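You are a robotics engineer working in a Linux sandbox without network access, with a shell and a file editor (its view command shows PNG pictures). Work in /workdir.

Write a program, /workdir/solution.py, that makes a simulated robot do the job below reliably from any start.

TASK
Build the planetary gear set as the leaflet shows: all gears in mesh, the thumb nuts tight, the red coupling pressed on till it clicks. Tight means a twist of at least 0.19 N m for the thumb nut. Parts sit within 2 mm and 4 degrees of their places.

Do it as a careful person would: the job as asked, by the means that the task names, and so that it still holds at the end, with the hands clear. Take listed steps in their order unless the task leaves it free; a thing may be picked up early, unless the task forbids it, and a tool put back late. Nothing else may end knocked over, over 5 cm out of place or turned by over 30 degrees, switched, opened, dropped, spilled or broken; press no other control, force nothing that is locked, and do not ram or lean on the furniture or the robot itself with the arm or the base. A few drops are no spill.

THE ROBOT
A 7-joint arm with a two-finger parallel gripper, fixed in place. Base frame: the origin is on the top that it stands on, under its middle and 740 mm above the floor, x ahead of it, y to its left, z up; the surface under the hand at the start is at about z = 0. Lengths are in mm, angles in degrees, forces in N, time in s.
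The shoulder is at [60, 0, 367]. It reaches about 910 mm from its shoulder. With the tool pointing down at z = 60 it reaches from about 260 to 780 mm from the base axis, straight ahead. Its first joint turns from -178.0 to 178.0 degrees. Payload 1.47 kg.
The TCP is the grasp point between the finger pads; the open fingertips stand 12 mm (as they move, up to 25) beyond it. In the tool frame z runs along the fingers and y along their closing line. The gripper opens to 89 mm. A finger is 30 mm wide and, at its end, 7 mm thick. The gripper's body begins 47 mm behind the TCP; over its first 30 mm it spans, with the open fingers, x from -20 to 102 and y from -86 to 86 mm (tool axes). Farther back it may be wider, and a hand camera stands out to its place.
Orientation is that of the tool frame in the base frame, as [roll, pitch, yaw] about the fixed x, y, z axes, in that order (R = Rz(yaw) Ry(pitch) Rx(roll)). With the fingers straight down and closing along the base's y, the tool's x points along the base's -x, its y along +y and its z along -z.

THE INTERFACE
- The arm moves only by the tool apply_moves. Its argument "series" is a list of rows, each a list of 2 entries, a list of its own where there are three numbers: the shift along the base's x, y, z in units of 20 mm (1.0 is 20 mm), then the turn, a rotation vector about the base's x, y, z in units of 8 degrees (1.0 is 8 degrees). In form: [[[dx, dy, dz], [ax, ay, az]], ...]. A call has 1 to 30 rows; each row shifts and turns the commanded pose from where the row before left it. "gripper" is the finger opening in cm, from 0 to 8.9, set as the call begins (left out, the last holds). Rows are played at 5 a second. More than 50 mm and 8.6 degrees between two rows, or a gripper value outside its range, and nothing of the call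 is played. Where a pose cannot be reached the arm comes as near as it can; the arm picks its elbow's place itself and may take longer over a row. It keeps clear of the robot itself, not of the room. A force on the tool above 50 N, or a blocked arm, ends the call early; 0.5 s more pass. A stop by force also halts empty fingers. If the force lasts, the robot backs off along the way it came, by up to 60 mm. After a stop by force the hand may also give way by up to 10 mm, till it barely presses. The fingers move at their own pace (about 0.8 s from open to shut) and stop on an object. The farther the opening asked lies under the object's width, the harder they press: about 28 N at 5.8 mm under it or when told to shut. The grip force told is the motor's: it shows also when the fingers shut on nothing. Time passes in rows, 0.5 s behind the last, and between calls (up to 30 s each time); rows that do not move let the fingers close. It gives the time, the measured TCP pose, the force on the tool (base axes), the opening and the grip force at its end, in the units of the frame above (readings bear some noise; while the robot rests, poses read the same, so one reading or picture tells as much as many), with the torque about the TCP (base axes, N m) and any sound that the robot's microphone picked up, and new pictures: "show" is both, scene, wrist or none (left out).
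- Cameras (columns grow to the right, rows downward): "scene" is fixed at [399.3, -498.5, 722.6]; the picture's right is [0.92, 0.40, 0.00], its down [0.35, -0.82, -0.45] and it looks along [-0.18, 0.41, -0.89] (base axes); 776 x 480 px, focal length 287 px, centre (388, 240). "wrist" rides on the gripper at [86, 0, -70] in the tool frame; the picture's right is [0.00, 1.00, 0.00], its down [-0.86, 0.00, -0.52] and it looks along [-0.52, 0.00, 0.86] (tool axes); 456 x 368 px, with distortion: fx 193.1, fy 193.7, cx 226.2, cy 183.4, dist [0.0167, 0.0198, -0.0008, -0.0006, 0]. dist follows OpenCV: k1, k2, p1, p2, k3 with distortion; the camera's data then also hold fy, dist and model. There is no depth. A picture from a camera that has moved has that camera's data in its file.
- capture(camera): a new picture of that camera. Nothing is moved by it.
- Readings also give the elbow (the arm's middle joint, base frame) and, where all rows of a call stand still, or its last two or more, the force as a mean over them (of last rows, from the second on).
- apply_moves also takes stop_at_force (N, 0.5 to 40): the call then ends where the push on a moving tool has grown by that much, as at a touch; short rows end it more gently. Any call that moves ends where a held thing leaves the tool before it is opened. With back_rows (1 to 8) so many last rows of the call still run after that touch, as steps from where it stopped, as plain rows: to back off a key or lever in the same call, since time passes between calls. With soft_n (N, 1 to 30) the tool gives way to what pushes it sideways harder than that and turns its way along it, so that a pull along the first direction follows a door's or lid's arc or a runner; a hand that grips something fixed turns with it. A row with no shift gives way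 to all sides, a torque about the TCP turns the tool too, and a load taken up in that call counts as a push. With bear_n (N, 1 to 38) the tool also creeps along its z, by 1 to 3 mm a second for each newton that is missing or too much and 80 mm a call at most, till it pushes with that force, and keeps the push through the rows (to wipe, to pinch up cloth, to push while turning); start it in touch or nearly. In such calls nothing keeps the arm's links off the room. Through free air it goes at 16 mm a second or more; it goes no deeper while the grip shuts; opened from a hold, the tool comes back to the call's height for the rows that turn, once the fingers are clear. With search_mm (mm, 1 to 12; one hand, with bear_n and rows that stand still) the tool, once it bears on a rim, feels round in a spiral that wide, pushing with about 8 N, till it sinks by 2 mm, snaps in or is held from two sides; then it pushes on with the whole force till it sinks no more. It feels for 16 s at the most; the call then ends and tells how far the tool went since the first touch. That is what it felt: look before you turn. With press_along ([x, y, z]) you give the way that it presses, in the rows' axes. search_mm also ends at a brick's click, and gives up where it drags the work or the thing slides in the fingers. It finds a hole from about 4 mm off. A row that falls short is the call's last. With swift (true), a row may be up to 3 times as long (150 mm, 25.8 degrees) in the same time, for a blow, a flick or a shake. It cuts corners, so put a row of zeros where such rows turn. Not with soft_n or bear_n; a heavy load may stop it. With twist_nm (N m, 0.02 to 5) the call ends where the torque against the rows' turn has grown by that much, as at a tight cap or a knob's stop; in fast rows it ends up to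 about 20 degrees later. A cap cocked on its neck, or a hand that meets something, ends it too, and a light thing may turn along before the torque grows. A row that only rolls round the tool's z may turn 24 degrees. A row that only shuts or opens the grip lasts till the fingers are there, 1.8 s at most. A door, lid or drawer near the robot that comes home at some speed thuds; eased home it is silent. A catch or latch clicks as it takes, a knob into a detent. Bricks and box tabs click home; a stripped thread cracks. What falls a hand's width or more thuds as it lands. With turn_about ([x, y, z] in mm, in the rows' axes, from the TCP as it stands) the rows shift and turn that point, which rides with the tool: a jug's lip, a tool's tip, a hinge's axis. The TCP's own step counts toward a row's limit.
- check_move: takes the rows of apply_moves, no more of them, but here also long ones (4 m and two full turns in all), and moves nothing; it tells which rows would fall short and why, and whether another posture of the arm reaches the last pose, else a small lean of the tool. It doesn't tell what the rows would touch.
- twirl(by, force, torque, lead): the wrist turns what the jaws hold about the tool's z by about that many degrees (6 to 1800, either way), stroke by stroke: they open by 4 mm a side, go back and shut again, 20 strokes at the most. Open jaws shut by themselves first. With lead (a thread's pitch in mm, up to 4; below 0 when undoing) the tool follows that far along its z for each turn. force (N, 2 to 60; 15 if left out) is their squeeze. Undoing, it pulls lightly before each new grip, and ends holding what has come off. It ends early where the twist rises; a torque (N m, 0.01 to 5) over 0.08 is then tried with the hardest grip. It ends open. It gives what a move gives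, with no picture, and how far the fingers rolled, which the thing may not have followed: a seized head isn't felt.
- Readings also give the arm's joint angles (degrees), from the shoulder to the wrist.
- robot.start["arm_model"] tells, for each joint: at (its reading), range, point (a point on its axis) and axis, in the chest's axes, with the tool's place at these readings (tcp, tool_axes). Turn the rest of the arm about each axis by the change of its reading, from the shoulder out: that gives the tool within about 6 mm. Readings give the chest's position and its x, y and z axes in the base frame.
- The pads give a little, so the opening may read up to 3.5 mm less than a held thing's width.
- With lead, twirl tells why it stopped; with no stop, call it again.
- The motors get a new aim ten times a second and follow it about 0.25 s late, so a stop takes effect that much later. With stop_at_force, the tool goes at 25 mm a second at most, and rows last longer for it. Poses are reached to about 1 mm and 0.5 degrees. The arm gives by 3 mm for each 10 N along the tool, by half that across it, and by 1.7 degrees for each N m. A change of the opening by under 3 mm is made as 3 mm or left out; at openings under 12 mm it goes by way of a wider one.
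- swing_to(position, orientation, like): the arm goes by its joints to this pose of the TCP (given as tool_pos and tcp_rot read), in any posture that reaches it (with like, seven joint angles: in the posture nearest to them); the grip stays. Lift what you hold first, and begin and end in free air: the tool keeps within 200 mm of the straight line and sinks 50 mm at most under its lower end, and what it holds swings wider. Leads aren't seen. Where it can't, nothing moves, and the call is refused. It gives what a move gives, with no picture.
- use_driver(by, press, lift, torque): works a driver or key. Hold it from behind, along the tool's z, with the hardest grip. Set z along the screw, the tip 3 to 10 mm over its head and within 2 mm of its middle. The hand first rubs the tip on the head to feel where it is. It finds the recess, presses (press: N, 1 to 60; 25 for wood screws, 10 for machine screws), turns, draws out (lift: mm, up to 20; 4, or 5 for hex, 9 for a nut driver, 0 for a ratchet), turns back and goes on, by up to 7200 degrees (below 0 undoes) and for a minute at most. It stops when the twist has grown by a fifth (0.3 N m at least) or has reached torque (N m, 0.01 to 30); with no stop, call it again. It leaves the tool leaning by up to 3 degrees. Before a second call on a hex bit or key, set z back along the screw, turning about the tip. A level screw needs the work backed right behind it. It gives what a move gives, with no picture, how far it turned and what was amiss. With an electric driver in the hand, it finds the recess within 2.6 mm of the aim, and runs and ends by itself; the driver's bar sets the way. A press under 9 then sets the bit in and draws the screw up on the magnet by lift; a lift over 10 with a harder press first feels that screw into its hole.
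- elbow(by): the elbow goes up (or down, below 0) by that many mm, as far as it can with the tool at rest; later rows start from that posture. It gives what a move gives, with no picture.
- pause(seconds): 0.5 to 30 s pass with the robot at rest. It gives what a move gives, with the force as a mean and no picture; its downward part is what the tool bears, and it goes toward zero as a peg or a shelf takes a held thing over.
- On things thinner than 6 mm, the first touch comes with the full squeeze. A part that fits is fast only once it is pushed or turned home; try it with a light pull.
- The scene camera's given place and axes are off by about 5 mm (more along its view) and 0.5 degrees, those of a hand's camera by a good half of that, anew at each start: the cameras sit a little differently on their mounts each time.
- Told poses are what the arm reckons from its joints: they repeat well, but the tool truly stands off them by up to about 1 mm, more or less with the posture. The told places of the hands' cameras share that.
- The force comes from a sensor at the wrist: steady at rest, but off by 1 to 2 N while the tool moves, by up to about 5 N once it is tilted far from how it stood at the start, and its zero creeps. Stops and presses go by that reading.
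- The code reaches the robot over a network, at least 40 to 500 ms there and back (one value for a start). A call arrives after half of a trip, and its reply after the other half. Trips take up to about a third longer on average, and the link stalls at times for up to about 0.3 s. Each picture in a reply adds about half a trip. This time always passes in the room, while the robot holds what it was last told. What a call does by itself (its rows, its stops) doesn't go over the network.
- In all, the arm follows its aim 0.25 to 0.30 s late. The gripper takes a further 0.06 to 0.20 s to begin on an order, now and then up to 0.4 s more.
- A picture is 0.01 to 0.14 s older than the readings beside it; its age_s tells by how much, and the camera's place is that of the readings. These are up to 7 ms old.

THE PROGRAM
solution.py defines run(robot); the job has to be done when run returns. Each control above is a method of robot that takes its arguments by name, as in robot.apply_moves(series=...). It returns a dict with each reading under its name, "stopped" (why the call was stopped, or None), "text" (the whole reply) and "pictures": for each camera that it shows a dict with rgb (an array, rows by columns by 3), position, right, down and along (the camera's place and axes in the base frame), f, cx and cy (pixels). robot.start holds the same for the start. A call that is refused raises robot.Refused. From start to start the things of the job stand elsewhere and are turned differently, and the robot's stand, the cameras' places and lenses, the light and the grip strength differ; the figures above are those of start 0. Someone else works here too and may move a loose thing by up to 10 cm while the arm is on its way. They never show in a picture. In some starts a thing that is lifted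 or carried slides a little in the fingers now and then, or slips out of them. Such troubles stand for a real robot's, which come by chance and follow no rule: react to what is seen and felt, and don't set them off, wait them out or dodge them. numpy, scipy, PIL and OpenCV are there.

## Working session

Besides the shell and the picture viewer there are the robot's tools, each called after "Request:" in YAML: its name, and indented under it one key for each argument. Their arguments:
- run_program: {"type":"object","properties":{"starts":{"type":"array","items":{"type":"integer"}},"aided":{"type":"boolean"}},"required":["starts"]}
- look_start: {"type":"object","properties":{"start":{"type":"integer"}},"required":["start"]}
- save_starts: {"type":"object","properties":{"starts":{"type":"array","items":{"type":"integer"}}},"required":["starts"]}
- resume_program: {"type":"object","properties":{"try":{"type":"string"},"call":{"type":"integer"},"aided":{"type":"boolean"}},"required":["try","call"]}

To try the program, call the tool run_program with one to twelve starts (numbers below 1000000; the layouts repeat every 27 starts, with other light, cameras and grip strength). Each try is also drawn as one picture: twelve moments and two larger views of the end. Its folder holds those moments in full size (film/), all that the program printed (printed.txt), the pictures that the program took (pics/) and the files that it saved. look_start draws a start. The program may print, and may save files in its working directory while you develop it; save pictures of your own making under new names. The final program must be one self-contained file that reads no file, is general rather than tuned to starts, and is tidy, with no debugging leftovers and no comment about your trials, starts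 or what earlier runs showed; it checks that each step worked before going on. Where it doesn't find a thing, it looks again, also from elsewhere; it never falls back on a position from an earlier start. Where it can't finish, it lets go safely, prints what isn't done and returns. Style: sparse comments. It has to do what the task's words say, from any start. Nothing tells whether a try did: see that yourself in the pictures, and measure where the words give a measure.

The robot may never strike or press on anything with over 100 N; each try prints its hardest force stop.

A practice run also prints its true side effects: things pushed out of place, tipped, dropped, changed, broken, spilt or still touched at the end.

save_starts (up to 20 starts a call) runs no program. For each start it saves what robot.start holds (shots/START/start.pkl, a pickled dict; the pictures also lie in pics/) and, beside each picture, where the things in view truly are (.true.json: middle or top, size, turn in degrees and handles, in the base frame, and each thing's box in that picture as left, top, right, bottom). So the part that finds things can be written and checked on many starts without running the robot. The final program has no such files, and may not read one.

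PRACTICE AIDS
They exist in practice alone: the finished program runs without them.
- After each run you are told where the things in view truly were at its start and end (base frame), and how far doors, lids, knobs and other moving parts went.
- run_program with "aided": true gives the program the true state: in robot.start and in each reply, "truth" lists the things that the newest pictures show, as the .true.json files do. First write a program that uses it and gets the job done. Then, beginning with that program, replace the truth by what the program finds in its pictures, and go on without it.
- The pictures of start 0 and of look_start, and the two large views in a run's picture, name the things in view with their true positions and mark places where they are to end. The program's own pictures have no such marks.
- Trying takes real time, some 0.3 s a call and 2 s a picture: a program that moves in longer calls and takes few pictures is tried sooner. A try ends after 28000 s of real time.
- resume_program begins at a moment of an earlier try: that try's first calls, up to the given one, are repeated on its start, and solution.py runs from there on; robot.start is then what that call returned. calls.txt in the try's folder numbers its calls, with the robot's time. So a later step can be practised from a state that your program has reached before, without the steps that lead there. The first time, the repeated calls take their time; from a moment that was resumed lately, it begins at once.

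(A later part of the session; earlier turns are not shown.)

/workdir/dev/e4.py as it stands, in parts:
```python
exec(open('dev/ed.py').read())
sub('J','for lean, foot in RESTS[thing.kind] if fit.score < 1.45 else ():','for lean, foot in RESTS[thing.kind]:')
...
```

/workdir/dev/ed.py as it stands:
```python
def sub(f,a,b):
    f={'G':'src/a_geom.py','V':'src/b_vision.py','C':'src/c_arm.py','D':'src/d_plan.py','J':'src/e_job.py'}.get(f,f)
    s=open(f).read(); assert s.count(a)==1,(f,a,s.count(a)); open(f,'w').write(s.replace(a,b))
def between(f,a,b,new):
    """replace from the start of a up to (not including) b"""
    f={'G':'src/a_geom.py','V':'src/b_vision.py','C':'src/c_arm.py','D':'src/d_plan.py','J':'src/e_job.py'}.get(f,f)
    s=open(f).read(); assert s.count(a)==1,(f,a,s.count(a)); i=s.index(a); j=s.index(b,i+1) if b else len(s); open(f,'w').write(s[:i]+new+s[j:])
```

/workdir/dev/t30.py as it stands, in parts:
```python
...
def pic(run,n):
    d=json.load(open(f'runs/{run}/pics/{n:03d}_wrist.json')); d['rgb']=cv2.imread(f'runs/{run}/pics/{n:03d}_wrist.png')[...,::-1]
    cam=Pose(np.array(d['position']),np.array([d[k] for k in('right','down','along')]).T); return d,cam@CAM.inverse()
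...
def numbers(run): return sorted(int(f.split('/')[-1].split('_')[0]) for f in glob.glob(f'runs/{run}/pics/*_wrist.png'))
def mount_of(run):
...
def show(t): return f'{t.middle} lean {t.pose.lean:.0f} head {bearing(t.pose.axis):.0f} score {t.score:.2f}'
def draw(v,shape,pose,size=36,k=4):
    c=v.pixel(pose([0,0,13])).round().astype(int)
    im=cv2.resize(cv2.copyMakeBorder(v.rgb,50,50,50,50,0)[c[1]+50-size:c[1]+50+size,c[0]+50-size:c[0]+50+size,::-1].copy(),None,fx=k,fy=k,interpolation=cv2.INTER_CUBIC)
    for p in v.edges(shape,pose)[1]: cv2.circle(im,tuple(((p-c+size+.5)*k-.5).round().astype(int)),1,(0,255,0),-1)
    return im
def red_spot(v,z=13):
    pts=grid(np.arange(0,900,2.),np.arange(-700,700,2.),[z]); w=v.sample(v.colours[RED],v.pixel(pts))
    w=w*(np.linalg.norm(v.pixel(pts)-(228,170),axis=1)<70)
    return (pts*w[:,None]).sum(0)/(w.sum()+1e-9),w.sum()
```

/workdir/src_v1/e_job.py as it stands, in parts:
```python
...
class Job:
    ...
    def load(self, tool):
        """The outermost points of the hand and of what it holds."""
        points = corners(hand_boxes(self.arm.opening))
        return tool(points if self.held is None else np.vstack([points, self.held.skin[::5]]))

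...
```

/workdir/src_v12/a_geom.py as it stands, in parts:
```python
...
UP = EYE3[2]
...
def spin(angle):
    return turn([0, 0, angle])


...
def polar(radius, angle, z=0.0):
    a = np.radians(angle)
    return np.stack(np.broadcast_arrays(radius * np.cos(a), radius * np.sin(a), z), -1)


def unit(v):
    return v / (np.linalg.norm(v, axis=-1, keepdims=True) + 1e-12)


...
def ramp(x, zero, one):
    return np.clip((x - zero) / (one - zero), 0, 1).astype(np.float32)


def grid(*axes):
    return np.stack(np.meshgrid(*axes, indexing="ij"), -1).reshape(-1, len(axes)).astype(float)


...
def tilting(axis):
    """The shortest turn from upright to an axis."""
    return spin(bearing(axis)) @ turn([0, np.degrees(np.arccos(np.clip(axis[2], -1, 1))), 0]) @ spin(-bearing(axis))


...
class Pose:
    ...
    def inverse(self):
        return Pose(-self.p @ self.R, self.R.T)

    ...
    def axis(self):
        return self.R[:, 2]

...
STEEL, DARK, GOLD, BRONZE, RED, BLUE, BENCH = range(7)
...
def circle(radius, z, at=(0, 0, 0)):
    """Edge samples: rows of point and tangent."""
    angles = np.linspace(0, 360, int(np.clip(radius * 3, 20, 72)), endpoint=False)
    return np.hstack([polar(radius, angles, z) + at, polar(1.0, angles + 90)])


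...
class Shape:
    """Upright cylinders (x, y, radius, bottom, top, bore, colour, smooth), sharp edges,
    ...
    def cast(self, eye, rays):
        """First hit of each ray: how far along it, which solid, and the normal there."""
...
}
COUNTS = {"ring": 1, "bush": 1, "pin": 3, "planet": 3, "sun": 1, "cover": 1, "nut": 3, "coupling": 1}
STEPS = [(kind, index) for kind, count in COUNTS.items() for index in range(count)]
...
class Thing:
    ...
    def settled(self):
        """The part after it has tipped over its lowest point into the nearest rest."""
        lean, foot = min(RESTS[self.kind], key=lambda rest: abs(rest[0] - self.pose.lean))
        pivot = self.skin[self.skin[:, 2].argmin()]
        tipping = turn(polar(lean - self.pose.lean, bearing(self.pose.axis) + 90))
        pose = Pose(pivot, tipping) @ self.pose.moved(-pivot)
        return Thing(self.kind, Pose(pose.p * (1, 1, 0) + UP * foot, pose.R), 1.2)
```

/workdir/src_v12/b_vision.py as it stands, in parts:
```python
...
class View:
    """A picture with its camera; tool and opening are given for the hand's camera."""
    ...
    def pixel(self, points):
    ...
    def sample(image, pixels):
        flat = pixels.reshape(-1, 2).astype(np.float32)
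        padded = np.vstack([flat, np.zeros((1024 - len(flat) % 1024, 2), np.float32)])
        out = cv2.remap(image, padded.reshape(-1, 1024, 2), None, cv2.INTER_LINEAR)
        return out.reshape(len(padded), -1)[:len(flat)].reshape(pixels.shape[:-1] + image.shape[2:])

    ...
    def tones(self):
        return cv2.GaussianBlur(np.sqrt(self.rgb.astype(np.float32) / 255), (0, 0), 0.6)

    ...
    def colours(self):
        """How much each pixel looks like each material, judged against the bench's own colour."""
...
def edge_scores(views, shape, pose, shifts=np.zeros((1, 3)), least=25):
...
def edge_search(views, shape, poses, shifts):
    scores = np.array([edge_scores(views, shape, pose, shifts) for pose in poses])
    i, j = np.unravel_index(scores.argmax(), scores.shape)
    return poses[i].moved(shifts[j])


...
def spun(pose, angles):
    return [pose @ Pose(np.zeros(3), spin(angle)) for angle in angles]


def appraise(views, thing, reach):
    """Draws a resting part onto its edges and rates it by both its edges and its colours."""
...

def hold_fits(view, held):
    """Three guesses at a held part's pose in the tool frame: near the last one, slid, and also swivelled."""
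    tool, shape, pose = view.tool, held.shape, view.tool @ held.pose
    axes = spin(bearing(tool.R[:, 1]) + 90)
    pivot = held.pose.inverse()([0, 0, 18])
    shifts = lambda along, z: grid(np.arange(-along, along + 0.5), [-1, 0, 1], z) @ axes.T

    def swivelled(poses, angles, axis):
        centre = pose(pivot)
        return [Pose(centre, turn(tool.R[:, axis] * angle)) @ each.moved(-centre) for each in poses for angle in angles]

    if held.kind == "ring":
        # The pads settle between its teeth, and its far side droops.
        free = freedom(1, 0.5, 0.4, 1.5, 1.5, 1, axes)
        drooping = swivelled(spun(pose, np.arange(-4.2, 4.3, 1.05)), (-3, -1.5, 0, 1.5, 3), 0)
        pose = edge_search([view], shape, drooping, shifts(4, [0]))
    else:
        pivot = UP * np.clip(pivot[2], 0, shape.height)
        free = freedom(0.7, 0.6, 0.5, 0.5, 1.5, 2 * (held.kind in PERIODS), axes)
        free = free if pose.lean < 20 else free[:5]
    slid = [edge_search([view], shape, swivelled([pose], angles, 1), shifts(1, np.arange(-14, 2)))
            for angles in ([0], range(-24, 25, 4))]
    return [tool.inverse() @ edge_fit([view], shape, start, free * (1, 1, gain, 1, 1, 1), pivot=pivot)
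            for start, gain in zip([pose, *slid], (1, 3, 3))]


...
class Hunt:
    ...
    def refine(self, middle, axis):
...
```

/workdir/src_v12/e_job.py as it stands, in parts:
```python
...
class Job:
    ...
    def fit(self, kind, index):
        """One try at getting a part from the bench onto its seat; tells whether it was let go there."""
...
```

View /tmp/m.png

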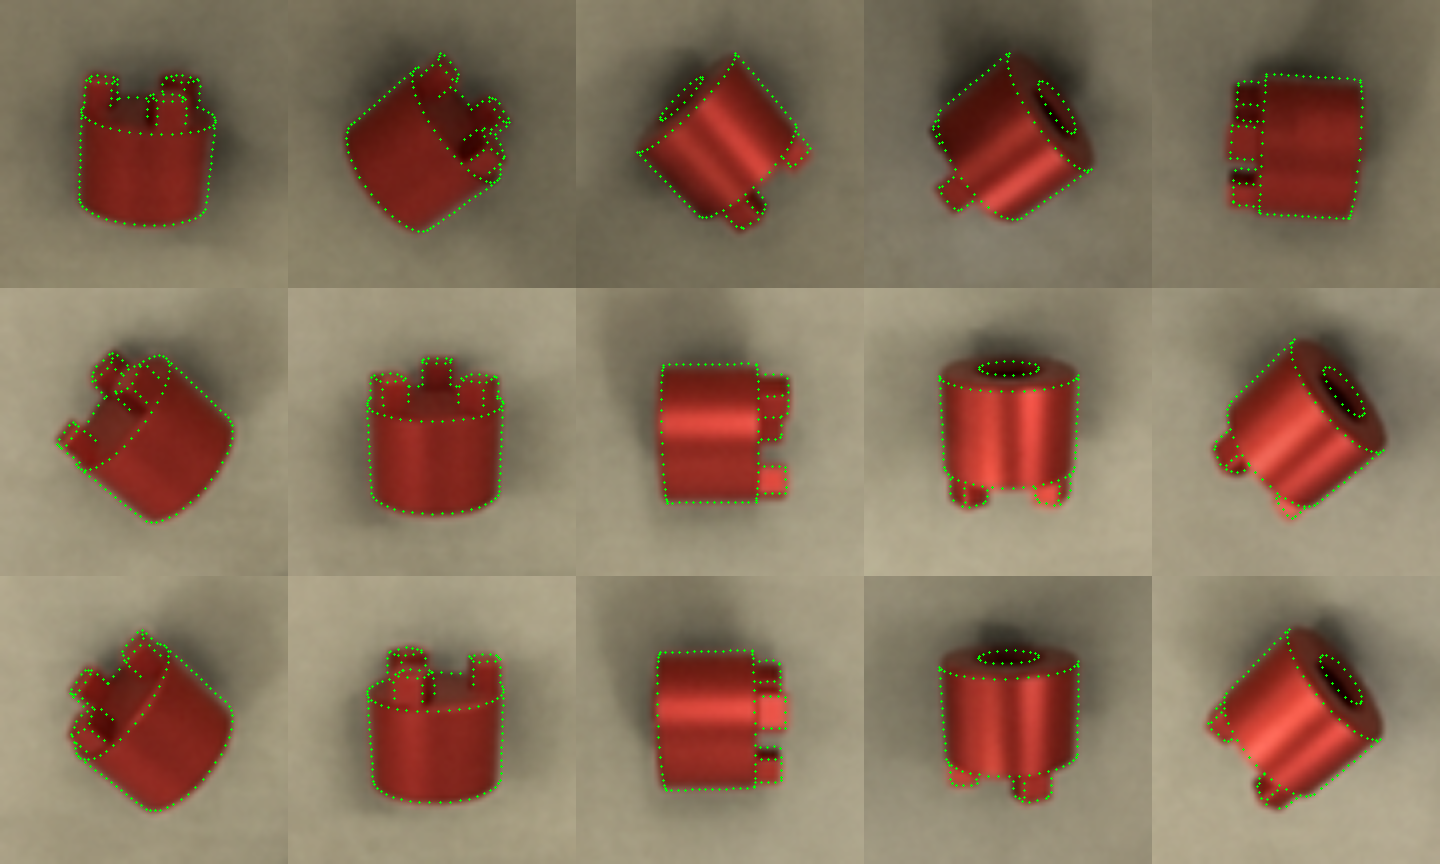

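```bash
cd /workdir; exec python3 - <<'E'
exec(open('dev/ed.py').read())
sub('G','''COUNTS = {"ring"''','''LUG = np.array([[x, y, z, 0, 0, 1] for x, y, z in product((7.5, 13.2), (-3.2, 3.2), (21.5, 23, 24.5))]
               + [[x, y, 25.8, 0, 1, 0] for x, y in product((7.5, 13.2), (-2, 0, 2))]
               + [[x, y, 25.8, 1, 0, 0] for x, y in product((8.6, 10.4, 12.1), (-3.2, 3.2))])
LUGGED_COUPLING = Shape(
    [(0, 0, 14, 0.6, 19.8, 0, RED, 1)] + [(*polar(10.4, a)[:2], 3.4, 19.8, 25.8, 0, RED, 0) for a in (0, 120, 240)],
    [circle(14, 0.6), circle(14, 19.8)] + [(LUG.reshape(-1, 3) @ spin(a).T).reshape(-1, 6) for a in (0, 120, 240)],
    [circle(6, 0.6)])
COUNTS = {"ring"''')
sub('V','''def hold_fits(view, held):''','''def lug_score(views, pose):
    """Rates a coupling's pose by what tells its ends apart: the outline of its lugs and its dark bore."""
    pose = edge_search(views, LUGGED_COUPLING, spun(pose, range(0, 120, 6)), np.zeros((1, 3)))
    centre, ticks, score = pose([0, 0, 13]), np.linspace(-26, 26, 45), 0.0
    for view in views:
        sight = unit(centre - view.eye)
        right = unit(np.cross(sight, [0.01, 0.02, 1]))
        points = centre + grid(ticks, ticks) @ np.array([right, np.cross(sight, right)])
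        drawn = np.isfinite(LUGGED_COUPLING.cast(pose.inverse()(view.eye), (points - view.eye) @ pose.R)[0])
        red, clear = (view.sample(image, view.pixel(points)) for image in (view.colours[RED], view.clear))
        score -= abs(drawn * clear - red).sum() / drawn.sum()
        bore, face = (view.sample(view.tones[..., 0].copy(), view.pixel(pose(circle(r, 0)[:, :3]))) for r in (3, 10))
        facing = ramp(sight @ pose.axis, 0.2, 0.4)
        score += 0.15 * facing * (2 * ramp(np.median(bore) / (np.median(face) + 0.01), 0.9, 0.75) - 1)
    return float(edge_scores(views, LUGGED_COUPLING, pose)[0] + score / len(views))


def way_up(views, guess, refine):
    """The coupling has much the same outline every way up, so all ways are tried about its barrel's middle."""
    middle = guess.pose([0, 0, 10])
    axes = [UP, -UP, *polar(1, np.arange(0, 360, 20))]
    fits = [guess] + [refine(Thing(guess.kind, Pose(middle - 10 * axis, tilting(axis)))) for axis in axes]
    return max(fits, key=lambda fit: lug_score(views, fit.pose))


def hold_fits(view, held):''')
E
```

```text
(no output)
```

```bash
cd /workdir; cat > /tmp/collect.py <<'E'
exec(open('dev/t30.py').read())
out=[]
for d in sorted(glob.glob('runs/02[5-9]_*')+glob.glob('runs/030_*')):
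    run=d.split('/')[1]; ns=numbers(run)
    if len(ns)<30: continue
    for n in ns[-9:] if run!='030_start1025' else (677,717,807,874,922,970,992,1051,1141):
        p,t=pic(run,n)
        if t.p[2]>95: continue
        v=View(p,None,t,50); s,w=red_spot(v)
        if w>100 and np.linalg.norm(s-t.p)>35: out.append((run,n))
print(len(out),out); pickle.dump(out,open('/tmp/sights.pkl','wb'))
for run in sorted({r for r,_ in out}):
    try: mount_of(run)
    except Exception as e: print(run,e)
E
time python3 /tmp/collect.py
```

```text
81 [('026_start135', 667), ('026_start136', 696), ('026_start138', 742), ('026_start140', 922), ('026_start141', 684), ('026_start142', 730), ('026_start145', 947), ('026_start146', 739), ('026_start147', 669), ('026_start150', 653), ('026_start150', 659), ('026_start150', 668), ('026_start150', 676), ('026_start152', 730), ('026_start153', 642), ('027_start1000', 734), ('027_start1001', 815), ('027_start1001', 821), ('027_start1001', 829), ('027_start1001', 838), ('027_start1002', 647), ('027_start1003', 677), ('027_start1003', 683), ('027_start1003', 693), ('027_start1003', 701), ('027_start1004', 669), ('027_start1005', 648), ('027_start1006', 701), ('027_start1007', 692), ('027_start1008', 652), ('027_start1009', 745), ('027_start1010', 647), ('027_start1011', 713), ('028_start1012', 680), ('028_start1013', 832), ('028_start1014', 619), ('028_start1014', 626), ('028_start1014', 634), ('028_start1014', 642), ('028_start1015', 699), ('028_start1016', 664), ('028_start1017', 846), ('028_start1018', 659), ('028_start1019', 761), ('028_start1020', 764), ('028_start1020', 770), ('028_start1020', 780), ('028_start1020', 789), ('028_start1021', 739), ('028_start1022', 678), ('028_start1023', 662), ('029_start1022', 237), ('030_start1024', 717), ('030_start1024',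 723), ('030_start1024', 729), ('030_start1024', 739), ('030_start1025', 677), ('030_start1025', 717), ('030_start1025', 807), ('030_start1025', 874), ('030_start1025', 922), ('030_start1025', 970), ('030_start1025', 992), ('030_start1025', 1051), ('030_start1025', 1141), ('030_start1026', 654), ('030_start1028', 767), ('030_start1028', 773), ('030_start1028', 781), ('030_start1028', 789), ('030_start1030', 708), ('030_start1030', 715), ('030_start1030', 724), ('030_start1030', 732), ('030_start1034', 865), ('030_start1036', 765), ('030_start1040', 748), ('030_start1046', 690), ('030_start1048', 720), ('030_start1049', 704), ('030_start1076', 667)]
real	1m17.296s
user	1m25.955s
sys	0m3.060s
```

```bash
cd /workdir; cat > /tmp/b.py <<'E'
exec(open('dev/t30.py').read())
S=pickle.load(open('/tmp/sights.pkl','rb'))[int(sys.argv[1])::2]
ims=[]
for run,n in S:
    m,car=mount_of(run); v=view(run,n,m,50); s,_=red_spot(v); t0=time.time()
    guess=appraise([v],Thing('coupling',Pose(s*(1,1,0))),6)
    middle=guess.pose([0,0,10]); axes=[UP,-UP,*polar(1,np.arange(0,360,20))]
    fits=[guess]+[appraise([v],Thing('coupling',Pose(middle-10*a,tilting(a))).settled(),6) for a in axes]
    sc=np.array([lug_score([v],f.pose) for f in fits]); b=fits[sc.argmax()]
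    rival=max(s for s,f in zip(sc,fits) if f.pose.axis@b.pose.axis<0.8)
    print(run,n,show(b),'lug %.2f rival %.2f up %.2f inv %.2f edges %.2f  %.1fs'%(sc.max(),rival,sc[0],sc[2],edge_scores([v],b.shape,b.pose)[0],time.time()-t0))
    p=edge_search([v],LUGGED_COUPLING,spun(b.pose,range(0,120,6)),np.zeros((1,3)))
    im=draw(v,LUGGED_COUPLING,p,32,3); cv2.putText(im,f'{run[9:]}:{n} {b.pose.lean:.0f}',(2,12),0,.45,(0,255,255)); ims.append(im)
pickle.dump(ims,open(f'/tmp/ims{sys.argv[1]}.pkl','wb'))
E
(OMP_NUM_THREADS=1 python3 /tmp/b.py 0 > /tmp/b0.txt &  OMP_NUM_THREADS=1 python3 /tmp/b.py 1 > /tmp/b1.txt; wait); cat /tmp/b0.txt /tmp/b1.txt | sort | sed 's/\[.*\]//'
python3 - <<'E'
import pickle,numpy as np,cv2
ims=pickle.load(open('/tmp/ims0.pkl','rb'))+pickle.load(open('/tmp/ims1.pkl','rb'))
ims+=[0*ims[0]]*(-len(ims)%10)
cv2.imwrite('/tmp/m.png',np.vstack([np.hstack(ims[i:i+10]) for i in range(0,len(ims),10)]))
E
```

```text
026_start135 667  lean 0 head 0 score 1.47 lug 0.42 rival 0.15 up 0.42 inv 0.10 edges 0.62  0.5s
026_start136 696  lean 0 head 0 score 1.46 lug 0.48 rival 0.25 up 0.48 inv 0.25 edges 0.61  0.5s
026_start138 742  lean 0 head 0 score 1.48 lug 0.27 rival 0.12 up 0.27 inv 0.08 edges 0.68  0.5s
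026_start140 922  lean 0 head 0 score 1.49 lug 0.42 rival 0.16 up 0.42 inv 0.07 edges 0.66  0.5s
026_start141 684  lean 0 head 0 score 1.48 lug 0.42 rival 0.19 up 0.42 inv 0.13 edges 0.64  0.5s
026_start142 730  lean 0 head 0 score 1.57 lug 0.51 rival 0.19 up 0.51 inv 0.13 edges 0.72  0.5s
026_start145 947  lean 0 head 0 score 1.46 lug 0.41 rival 0.19 up 0.41 inv 0.17 edges 0.63  0.5s
026_start146 739  lean 0 head 0 score 1.56 lug 0.52 rival 0.22 up 0.52 inv 0.22 edges 0.70  0.5s
026_start147 669  lean 0 head 0 score 1.50 lug 0.41 rival 0.18 up 0.41 inv 0.16 edges 0.66  0.5s
026_start150 653  lean 0 head 0 score 1.59 lug 0.28 rival 0.12 up 0.27 inv 0.12 edges 0.71  0.5s
026_start150 659  lean 180 head -180 score 0.86 lug -0.42 rival -0.44 up -0.45 inv -0.42 edges 0.32  0.5s
026_start150 668  lean 90 head -21 score 1.17 lug 0.05 rival 0.03 up 0.03 inv 0.03 edges 0.32  0.5s
026_start150 676  lean 0 head 0 score 1.44 lug 0.38 rival 0.14 up 0.38 inv 0.10 edges 0.59  0.5s
026_start152 730  lean 0 head 0 score 1.52 lug 0.50 rival 0.18 up 0.50 inv 0.18 edges 0.67  0.5s
026_start153 642  lean 0 head 0 score 1.48 lug 0.42 rival 0.18 up 0.42 inv 0.12 edges 0.63  0.5s
027_start1000 734  lean 0 head 0 score 1.49 lug 0.46 rival 0.32 up 0.46 inv 0.32 edges 0.63  0.5s
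027_start1001 815  lean 0 head 0 score 1.68 lug 0.33 rival 0.15 up 0.33 inv 0.15 edges 0.80  0.5s
027_start1001 821  lean 90 head -72 score 0.33 lug -0.54 rival -0.54 up -0.56 inv -0.54 edges 0.28  0.5s
027_start1001 829  lean 90 head 30 score 1.16 lug 0.03 rival 0.01 up -0.06 inv -0.08 edges 0.30  0.5s
027_start1001 838  lean 0 head 0 score 1.52 lug 0.46 rival 0.16 up 0.46 inv 0.12 edges 0.67  0.6s
027_start1002 647  lean 0 head 0 score 1.55 lug 0.37 rival 0.19 up 0.37 inv 0.19 edges 0.73  0.5s
027_start1003 677  lean 0 head 0 score 1.66 lug 0.35 rival 0.17 up 0.35 inv 0.17 edges 0.80  0.5s
027_start1003 683  lean 0 head 0 score 0.94 lug -0.44 rival -0.46 up -0.44 inv -0.48 edges 0.43  0.5s
027_start1003 693  lean 90 head -11 score 1.25 lug 0.14 rival 0.05 up 0.02 inv 0.05 edges 0.34  0.6s
027_start1003 701  lean 0 head 0 score 1.53 lug 0.43 rival 0.16 up 0.43 inv 0.16 edges 0.70  0.5s
027_start1004 669  lean 0 head 0 score 1.55 lug 0.50 rival 0.16 up 0.50 inv 0.08 edges 0.71  0.5s
027_start1005 648  lean 0 head 0 score 1.52 lug 0.46 rival 0.16 up 0.46 inv 0.16 edges 0.66  0.5s
027_start1006 701  lean 0 head 0 score 1.46 lug 0.36 rival 0.13 up 0.36 inv 0.07 edges 0.63  0.5s
027_start1007 692  lean 0 head 0 score 1.58 lug 0.52 rival 0.18 up 0.52 inv 0.17 edges 0.73  0.6s
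027_start1008 652  lean 0 head 0 score 1.53 lug 0.50 rival 0.11 up 0.50 inv 0.10 edges 0.69  0.5s
027_start1009 745  lean 0 head 0 score 1.50 lug 0.37 rival 0.17 up 0.37 inv 0.17 edges 0.66  0.5s
027_start1010 647  lean 0 head 0 score 1.46 lug 0.37 rival 0.15 up 0.37 inv 0.14 edges 0.64  0.5s
027_start1011 713  lean 0 head 0 score 1.53 lug 0.46 rival 0.21 up 0.46 inv 0.09 edges 0.69  0.5s
028_start1012 680  lean 0 head 0 score 1.56 lug 0.53 rival 0.21 up 0.53 inv 0.21 edges 0.70  0.6s
028_start1013 832  lean 0 head 0 score 1.49 lug 0.29 rival 0.11 up 0.29 inv 0.05 edges 0.69  0.5s
028_start1014 619  lean 0 head 0 score 1.58 lug 0.27 rival 0.14 up 0.27 inv 0.14 edges 0.72  0.5s
028_start1014 626  lean 0 head 0 score 1.02 lug -0.34 rival -0.36 up -0.34 inv -0.36 edges 0.52  0.5s
028_start1014 634  lean 90 head -31 score 1.25 lug 0.17 rival 0.13 up 0.09 inv 0.13 edges 0.31  0.5s
028_start1014 642  lean 0 head 0 score 1.48 lug 0.42 rival 0.13 up 0.42 inv 0.13 edges 0.63  0.5s
028_start1015 699  lean 0 head 0 score 1.50 lug 0.43 rival 0.12 up 0.43 inv 0.08 edges 0.68  0.6s
028_start1016 664  lean 0 head 0 score 1.55 lug 0.54 rival 0.18 up 0.54 inv 0.18 edges 0.69  0.5s
028_start1017 846  lean 0 head 0 score 1.56 lug 0.50 rival 0.18 up 0.50 inv 0.11 edges 0.72  0.5s
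028_start1018 659  lean 0 head 0 score 1.47 lug 0.38 rival 0.13 up 0.38 inv 0.01 edges 0.65  0.5s
028_start1019 761  lean 0 head 0 score 1.56 lug 0.49 rival 0.23 up 0.48 inv 0.16 edges 0.70  0.5s
028_start1020 764  lean 0 head 0 score 1.65 lug 0.35 rival 0.13 up 0.35 inv 0.13 edges 0.78  0.5s
028_start1020 770  lean 0 head 0 score 0.97 lug -0.37 rival -0.40 up -0.58 inv -0.40 edges 0.44  0.5s
028_start1020 780  lean 180 head -180 score 1.34 lug 0.12 rival 0.11 up 0.11 inv 0.12 edges 0.44  0.5s
028_start1020 789  lean 0 head 0 score 1.55 lug 0.47 rival 0.23 up 0.47 inv 0.16 edges 0.72  0.5s
028_start1021 739  lean 0 head 0 score 1.47 lug 0.44 rival 0.13 up 0.44 inv 0.11 edges 0.62  0.5s
028_start1022 678  lean 0 head 0 score 1.50 lug 0.32 rival 0.14 up 0.32 inv 0.14 edges 0.70  0.5s
028_start1023 662  lean 0 head 0 score 1.49 lug 0.39 rival 0.12 up 0.39 inv 0.12 edges 0.69  0.5s
029_start1022 237  lean 0 head 0 score 1.46 lug 0.43 rival 0.32 up 0.43 inv 0.17 edges 0.71  0.5s
030_start1024 717  lean 0 head 0 score 1.64 lug 0.32 rival 0.13 up 0.32 inv 0.13 edges 0.76  0.5s
030_start1024 723  lean 0 head 0 score 0.92 lug -0.46 rival -0.51 up -0.46 inv -0.51 edges 0.42  0.5s
030_start1024 729  lean 90 head -9 score 1.24 lug 0.05 rival 0.03 up -0.08 inv -0.07 edges 0.31  0.5s
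030_start1024 739  lean 0 head 0 score 1.52 lug 0.45 rival 0.15 up 0.45 inv 0.08 edges 0.67  0.5s
030_start1025 1051  lean 180 head -180 score 1.50 lug 0.67 rival 0.31 up 0.31 inv 0.67 edges 0.67  0.5s
030_start1025 1141  lean 180 head -180 score 1.50 lug 0.70 rival 0.32 up 0.32 inv 0.70 edges 0.66  0.5s
030_start1025 677  lean 0 head 0 score 1.50 lug 0.47 rival 0.28 up 0.45 inv 0.28 edges 0.65  0.5s
030_start1025 717  lean 90 head -79 score 1.43 lug 0.69 rival 0.28 up 0.20 inv -0.01 edges 0.56  0.5s
030_start1025 807  lean 90 head -96 score 1.25 lug 0.40 rival 0.13 up -0.04 inv -0.16 edges 0.53  0.5s
030_start1025 874  lean 90 head -99 score 1.27 lug 0.36 rival 0.12 up 0.03 inv -0.09 edges 0.51  0.5s
030_start1025 922  lean 90 head -99 score 1.30 lug 0.44 rival 0.24 up 0.07 inv -0.07 edges 0.58  0.5s
030_start1025 970  lean 90 head -96 score 1.45 lug 0.67 rival 0.31 up 0.29 inv 0.05 edges 0.59  0.5s
030_start1025 992  lean 180 head -180 score 1.53 lug 0.71 rival 0.35 up 0.35 inv 0.71 edges 0.69  0.5s
030_start1026 654  lean 0 head 0 score 1.48 lug 0.42 rival 0.12 up 0.42 inv 0.11 edges 0.66  0.5s
030_start1028 767  lean 0 head 0 score 1.67 lug 0.28 rival 0.14 up 0.28 inv 0.14 edges 0.81  0.5s
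030_start1028 773  lean 90 head -1 score 0.56 lug -0.28 rival -0.39 up -0.39 inv -0.50 edges 0.32  0.5s
030_start1028 781  lean 90 head -21 score 1.25 lug 0.14 rival 0.05 up 0.00 inv -0.00 edges 0.31  0.5s
030_start1028 789  lean 0 head 0 score 1.51 lug 0.46 rival 0.17 up 0.46 inv 0.17 edges 0.67  0.5s
030_start1030 708  lean 0 head 0 score 1.66 lug 0.37 rival 0.15 up 0.37 inv 0.15 edges 0.80  0.5s
030_start1030 715  lean 180 head -180 score 0.88 lug -0.45 rival -0.48 up -0.58 inv -0.45 edges 0.34  0.5s
030_start1030 724  lean 90 head -11 score 1.26 lug 0.12 rival 0.07 up -0.03 inv -0.04 edges 0.34  0.5s
030_start1030 732  lean 0 head 0 score 1.50 lug 0.41 rival 0.16 up 0.41 inv 0.09 edges 0.67  0.5s
030_start1034 865  lean 0 head 0 score 1.54 lug 0.47 rival 0.17 up 0.47 inv 0.09 edges 0.69  0.5s
030_start1036 765  lean 0 head 0 score 1.51 lug 0.44 rival 0.19 up 0.44 inv 0.17 edges 0.66  0.5s
030_start1040 748  lean 0 head 0 score 1.54 lug 0.36 rival 0.17 up 0.36 inv 0.17 edges 0.73  0.5s
030_start1046 690  lean 0 head 0 score 1.56 lug 0.48 rival 0.21 up 0.48 inv 0.16 edges 0.70  0.5s
030_start1048 720  lean 0 head 0 score 1.45 lug 0.38 rival 0.09 up 0.37 inv 0.08 edges 0.62  0.5s
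030_start1049 704  lean 0 head 0 score 1.48 lug 0.28 rival 0.14 up 0.28 inv 0.10 edges 0.67  0.5s
030_start1076 667  lean 0 head 0 score 1.50 lug 0.34 rival 0.16 up 0.34 inv 0.16 edges 0.69  0.5s
```

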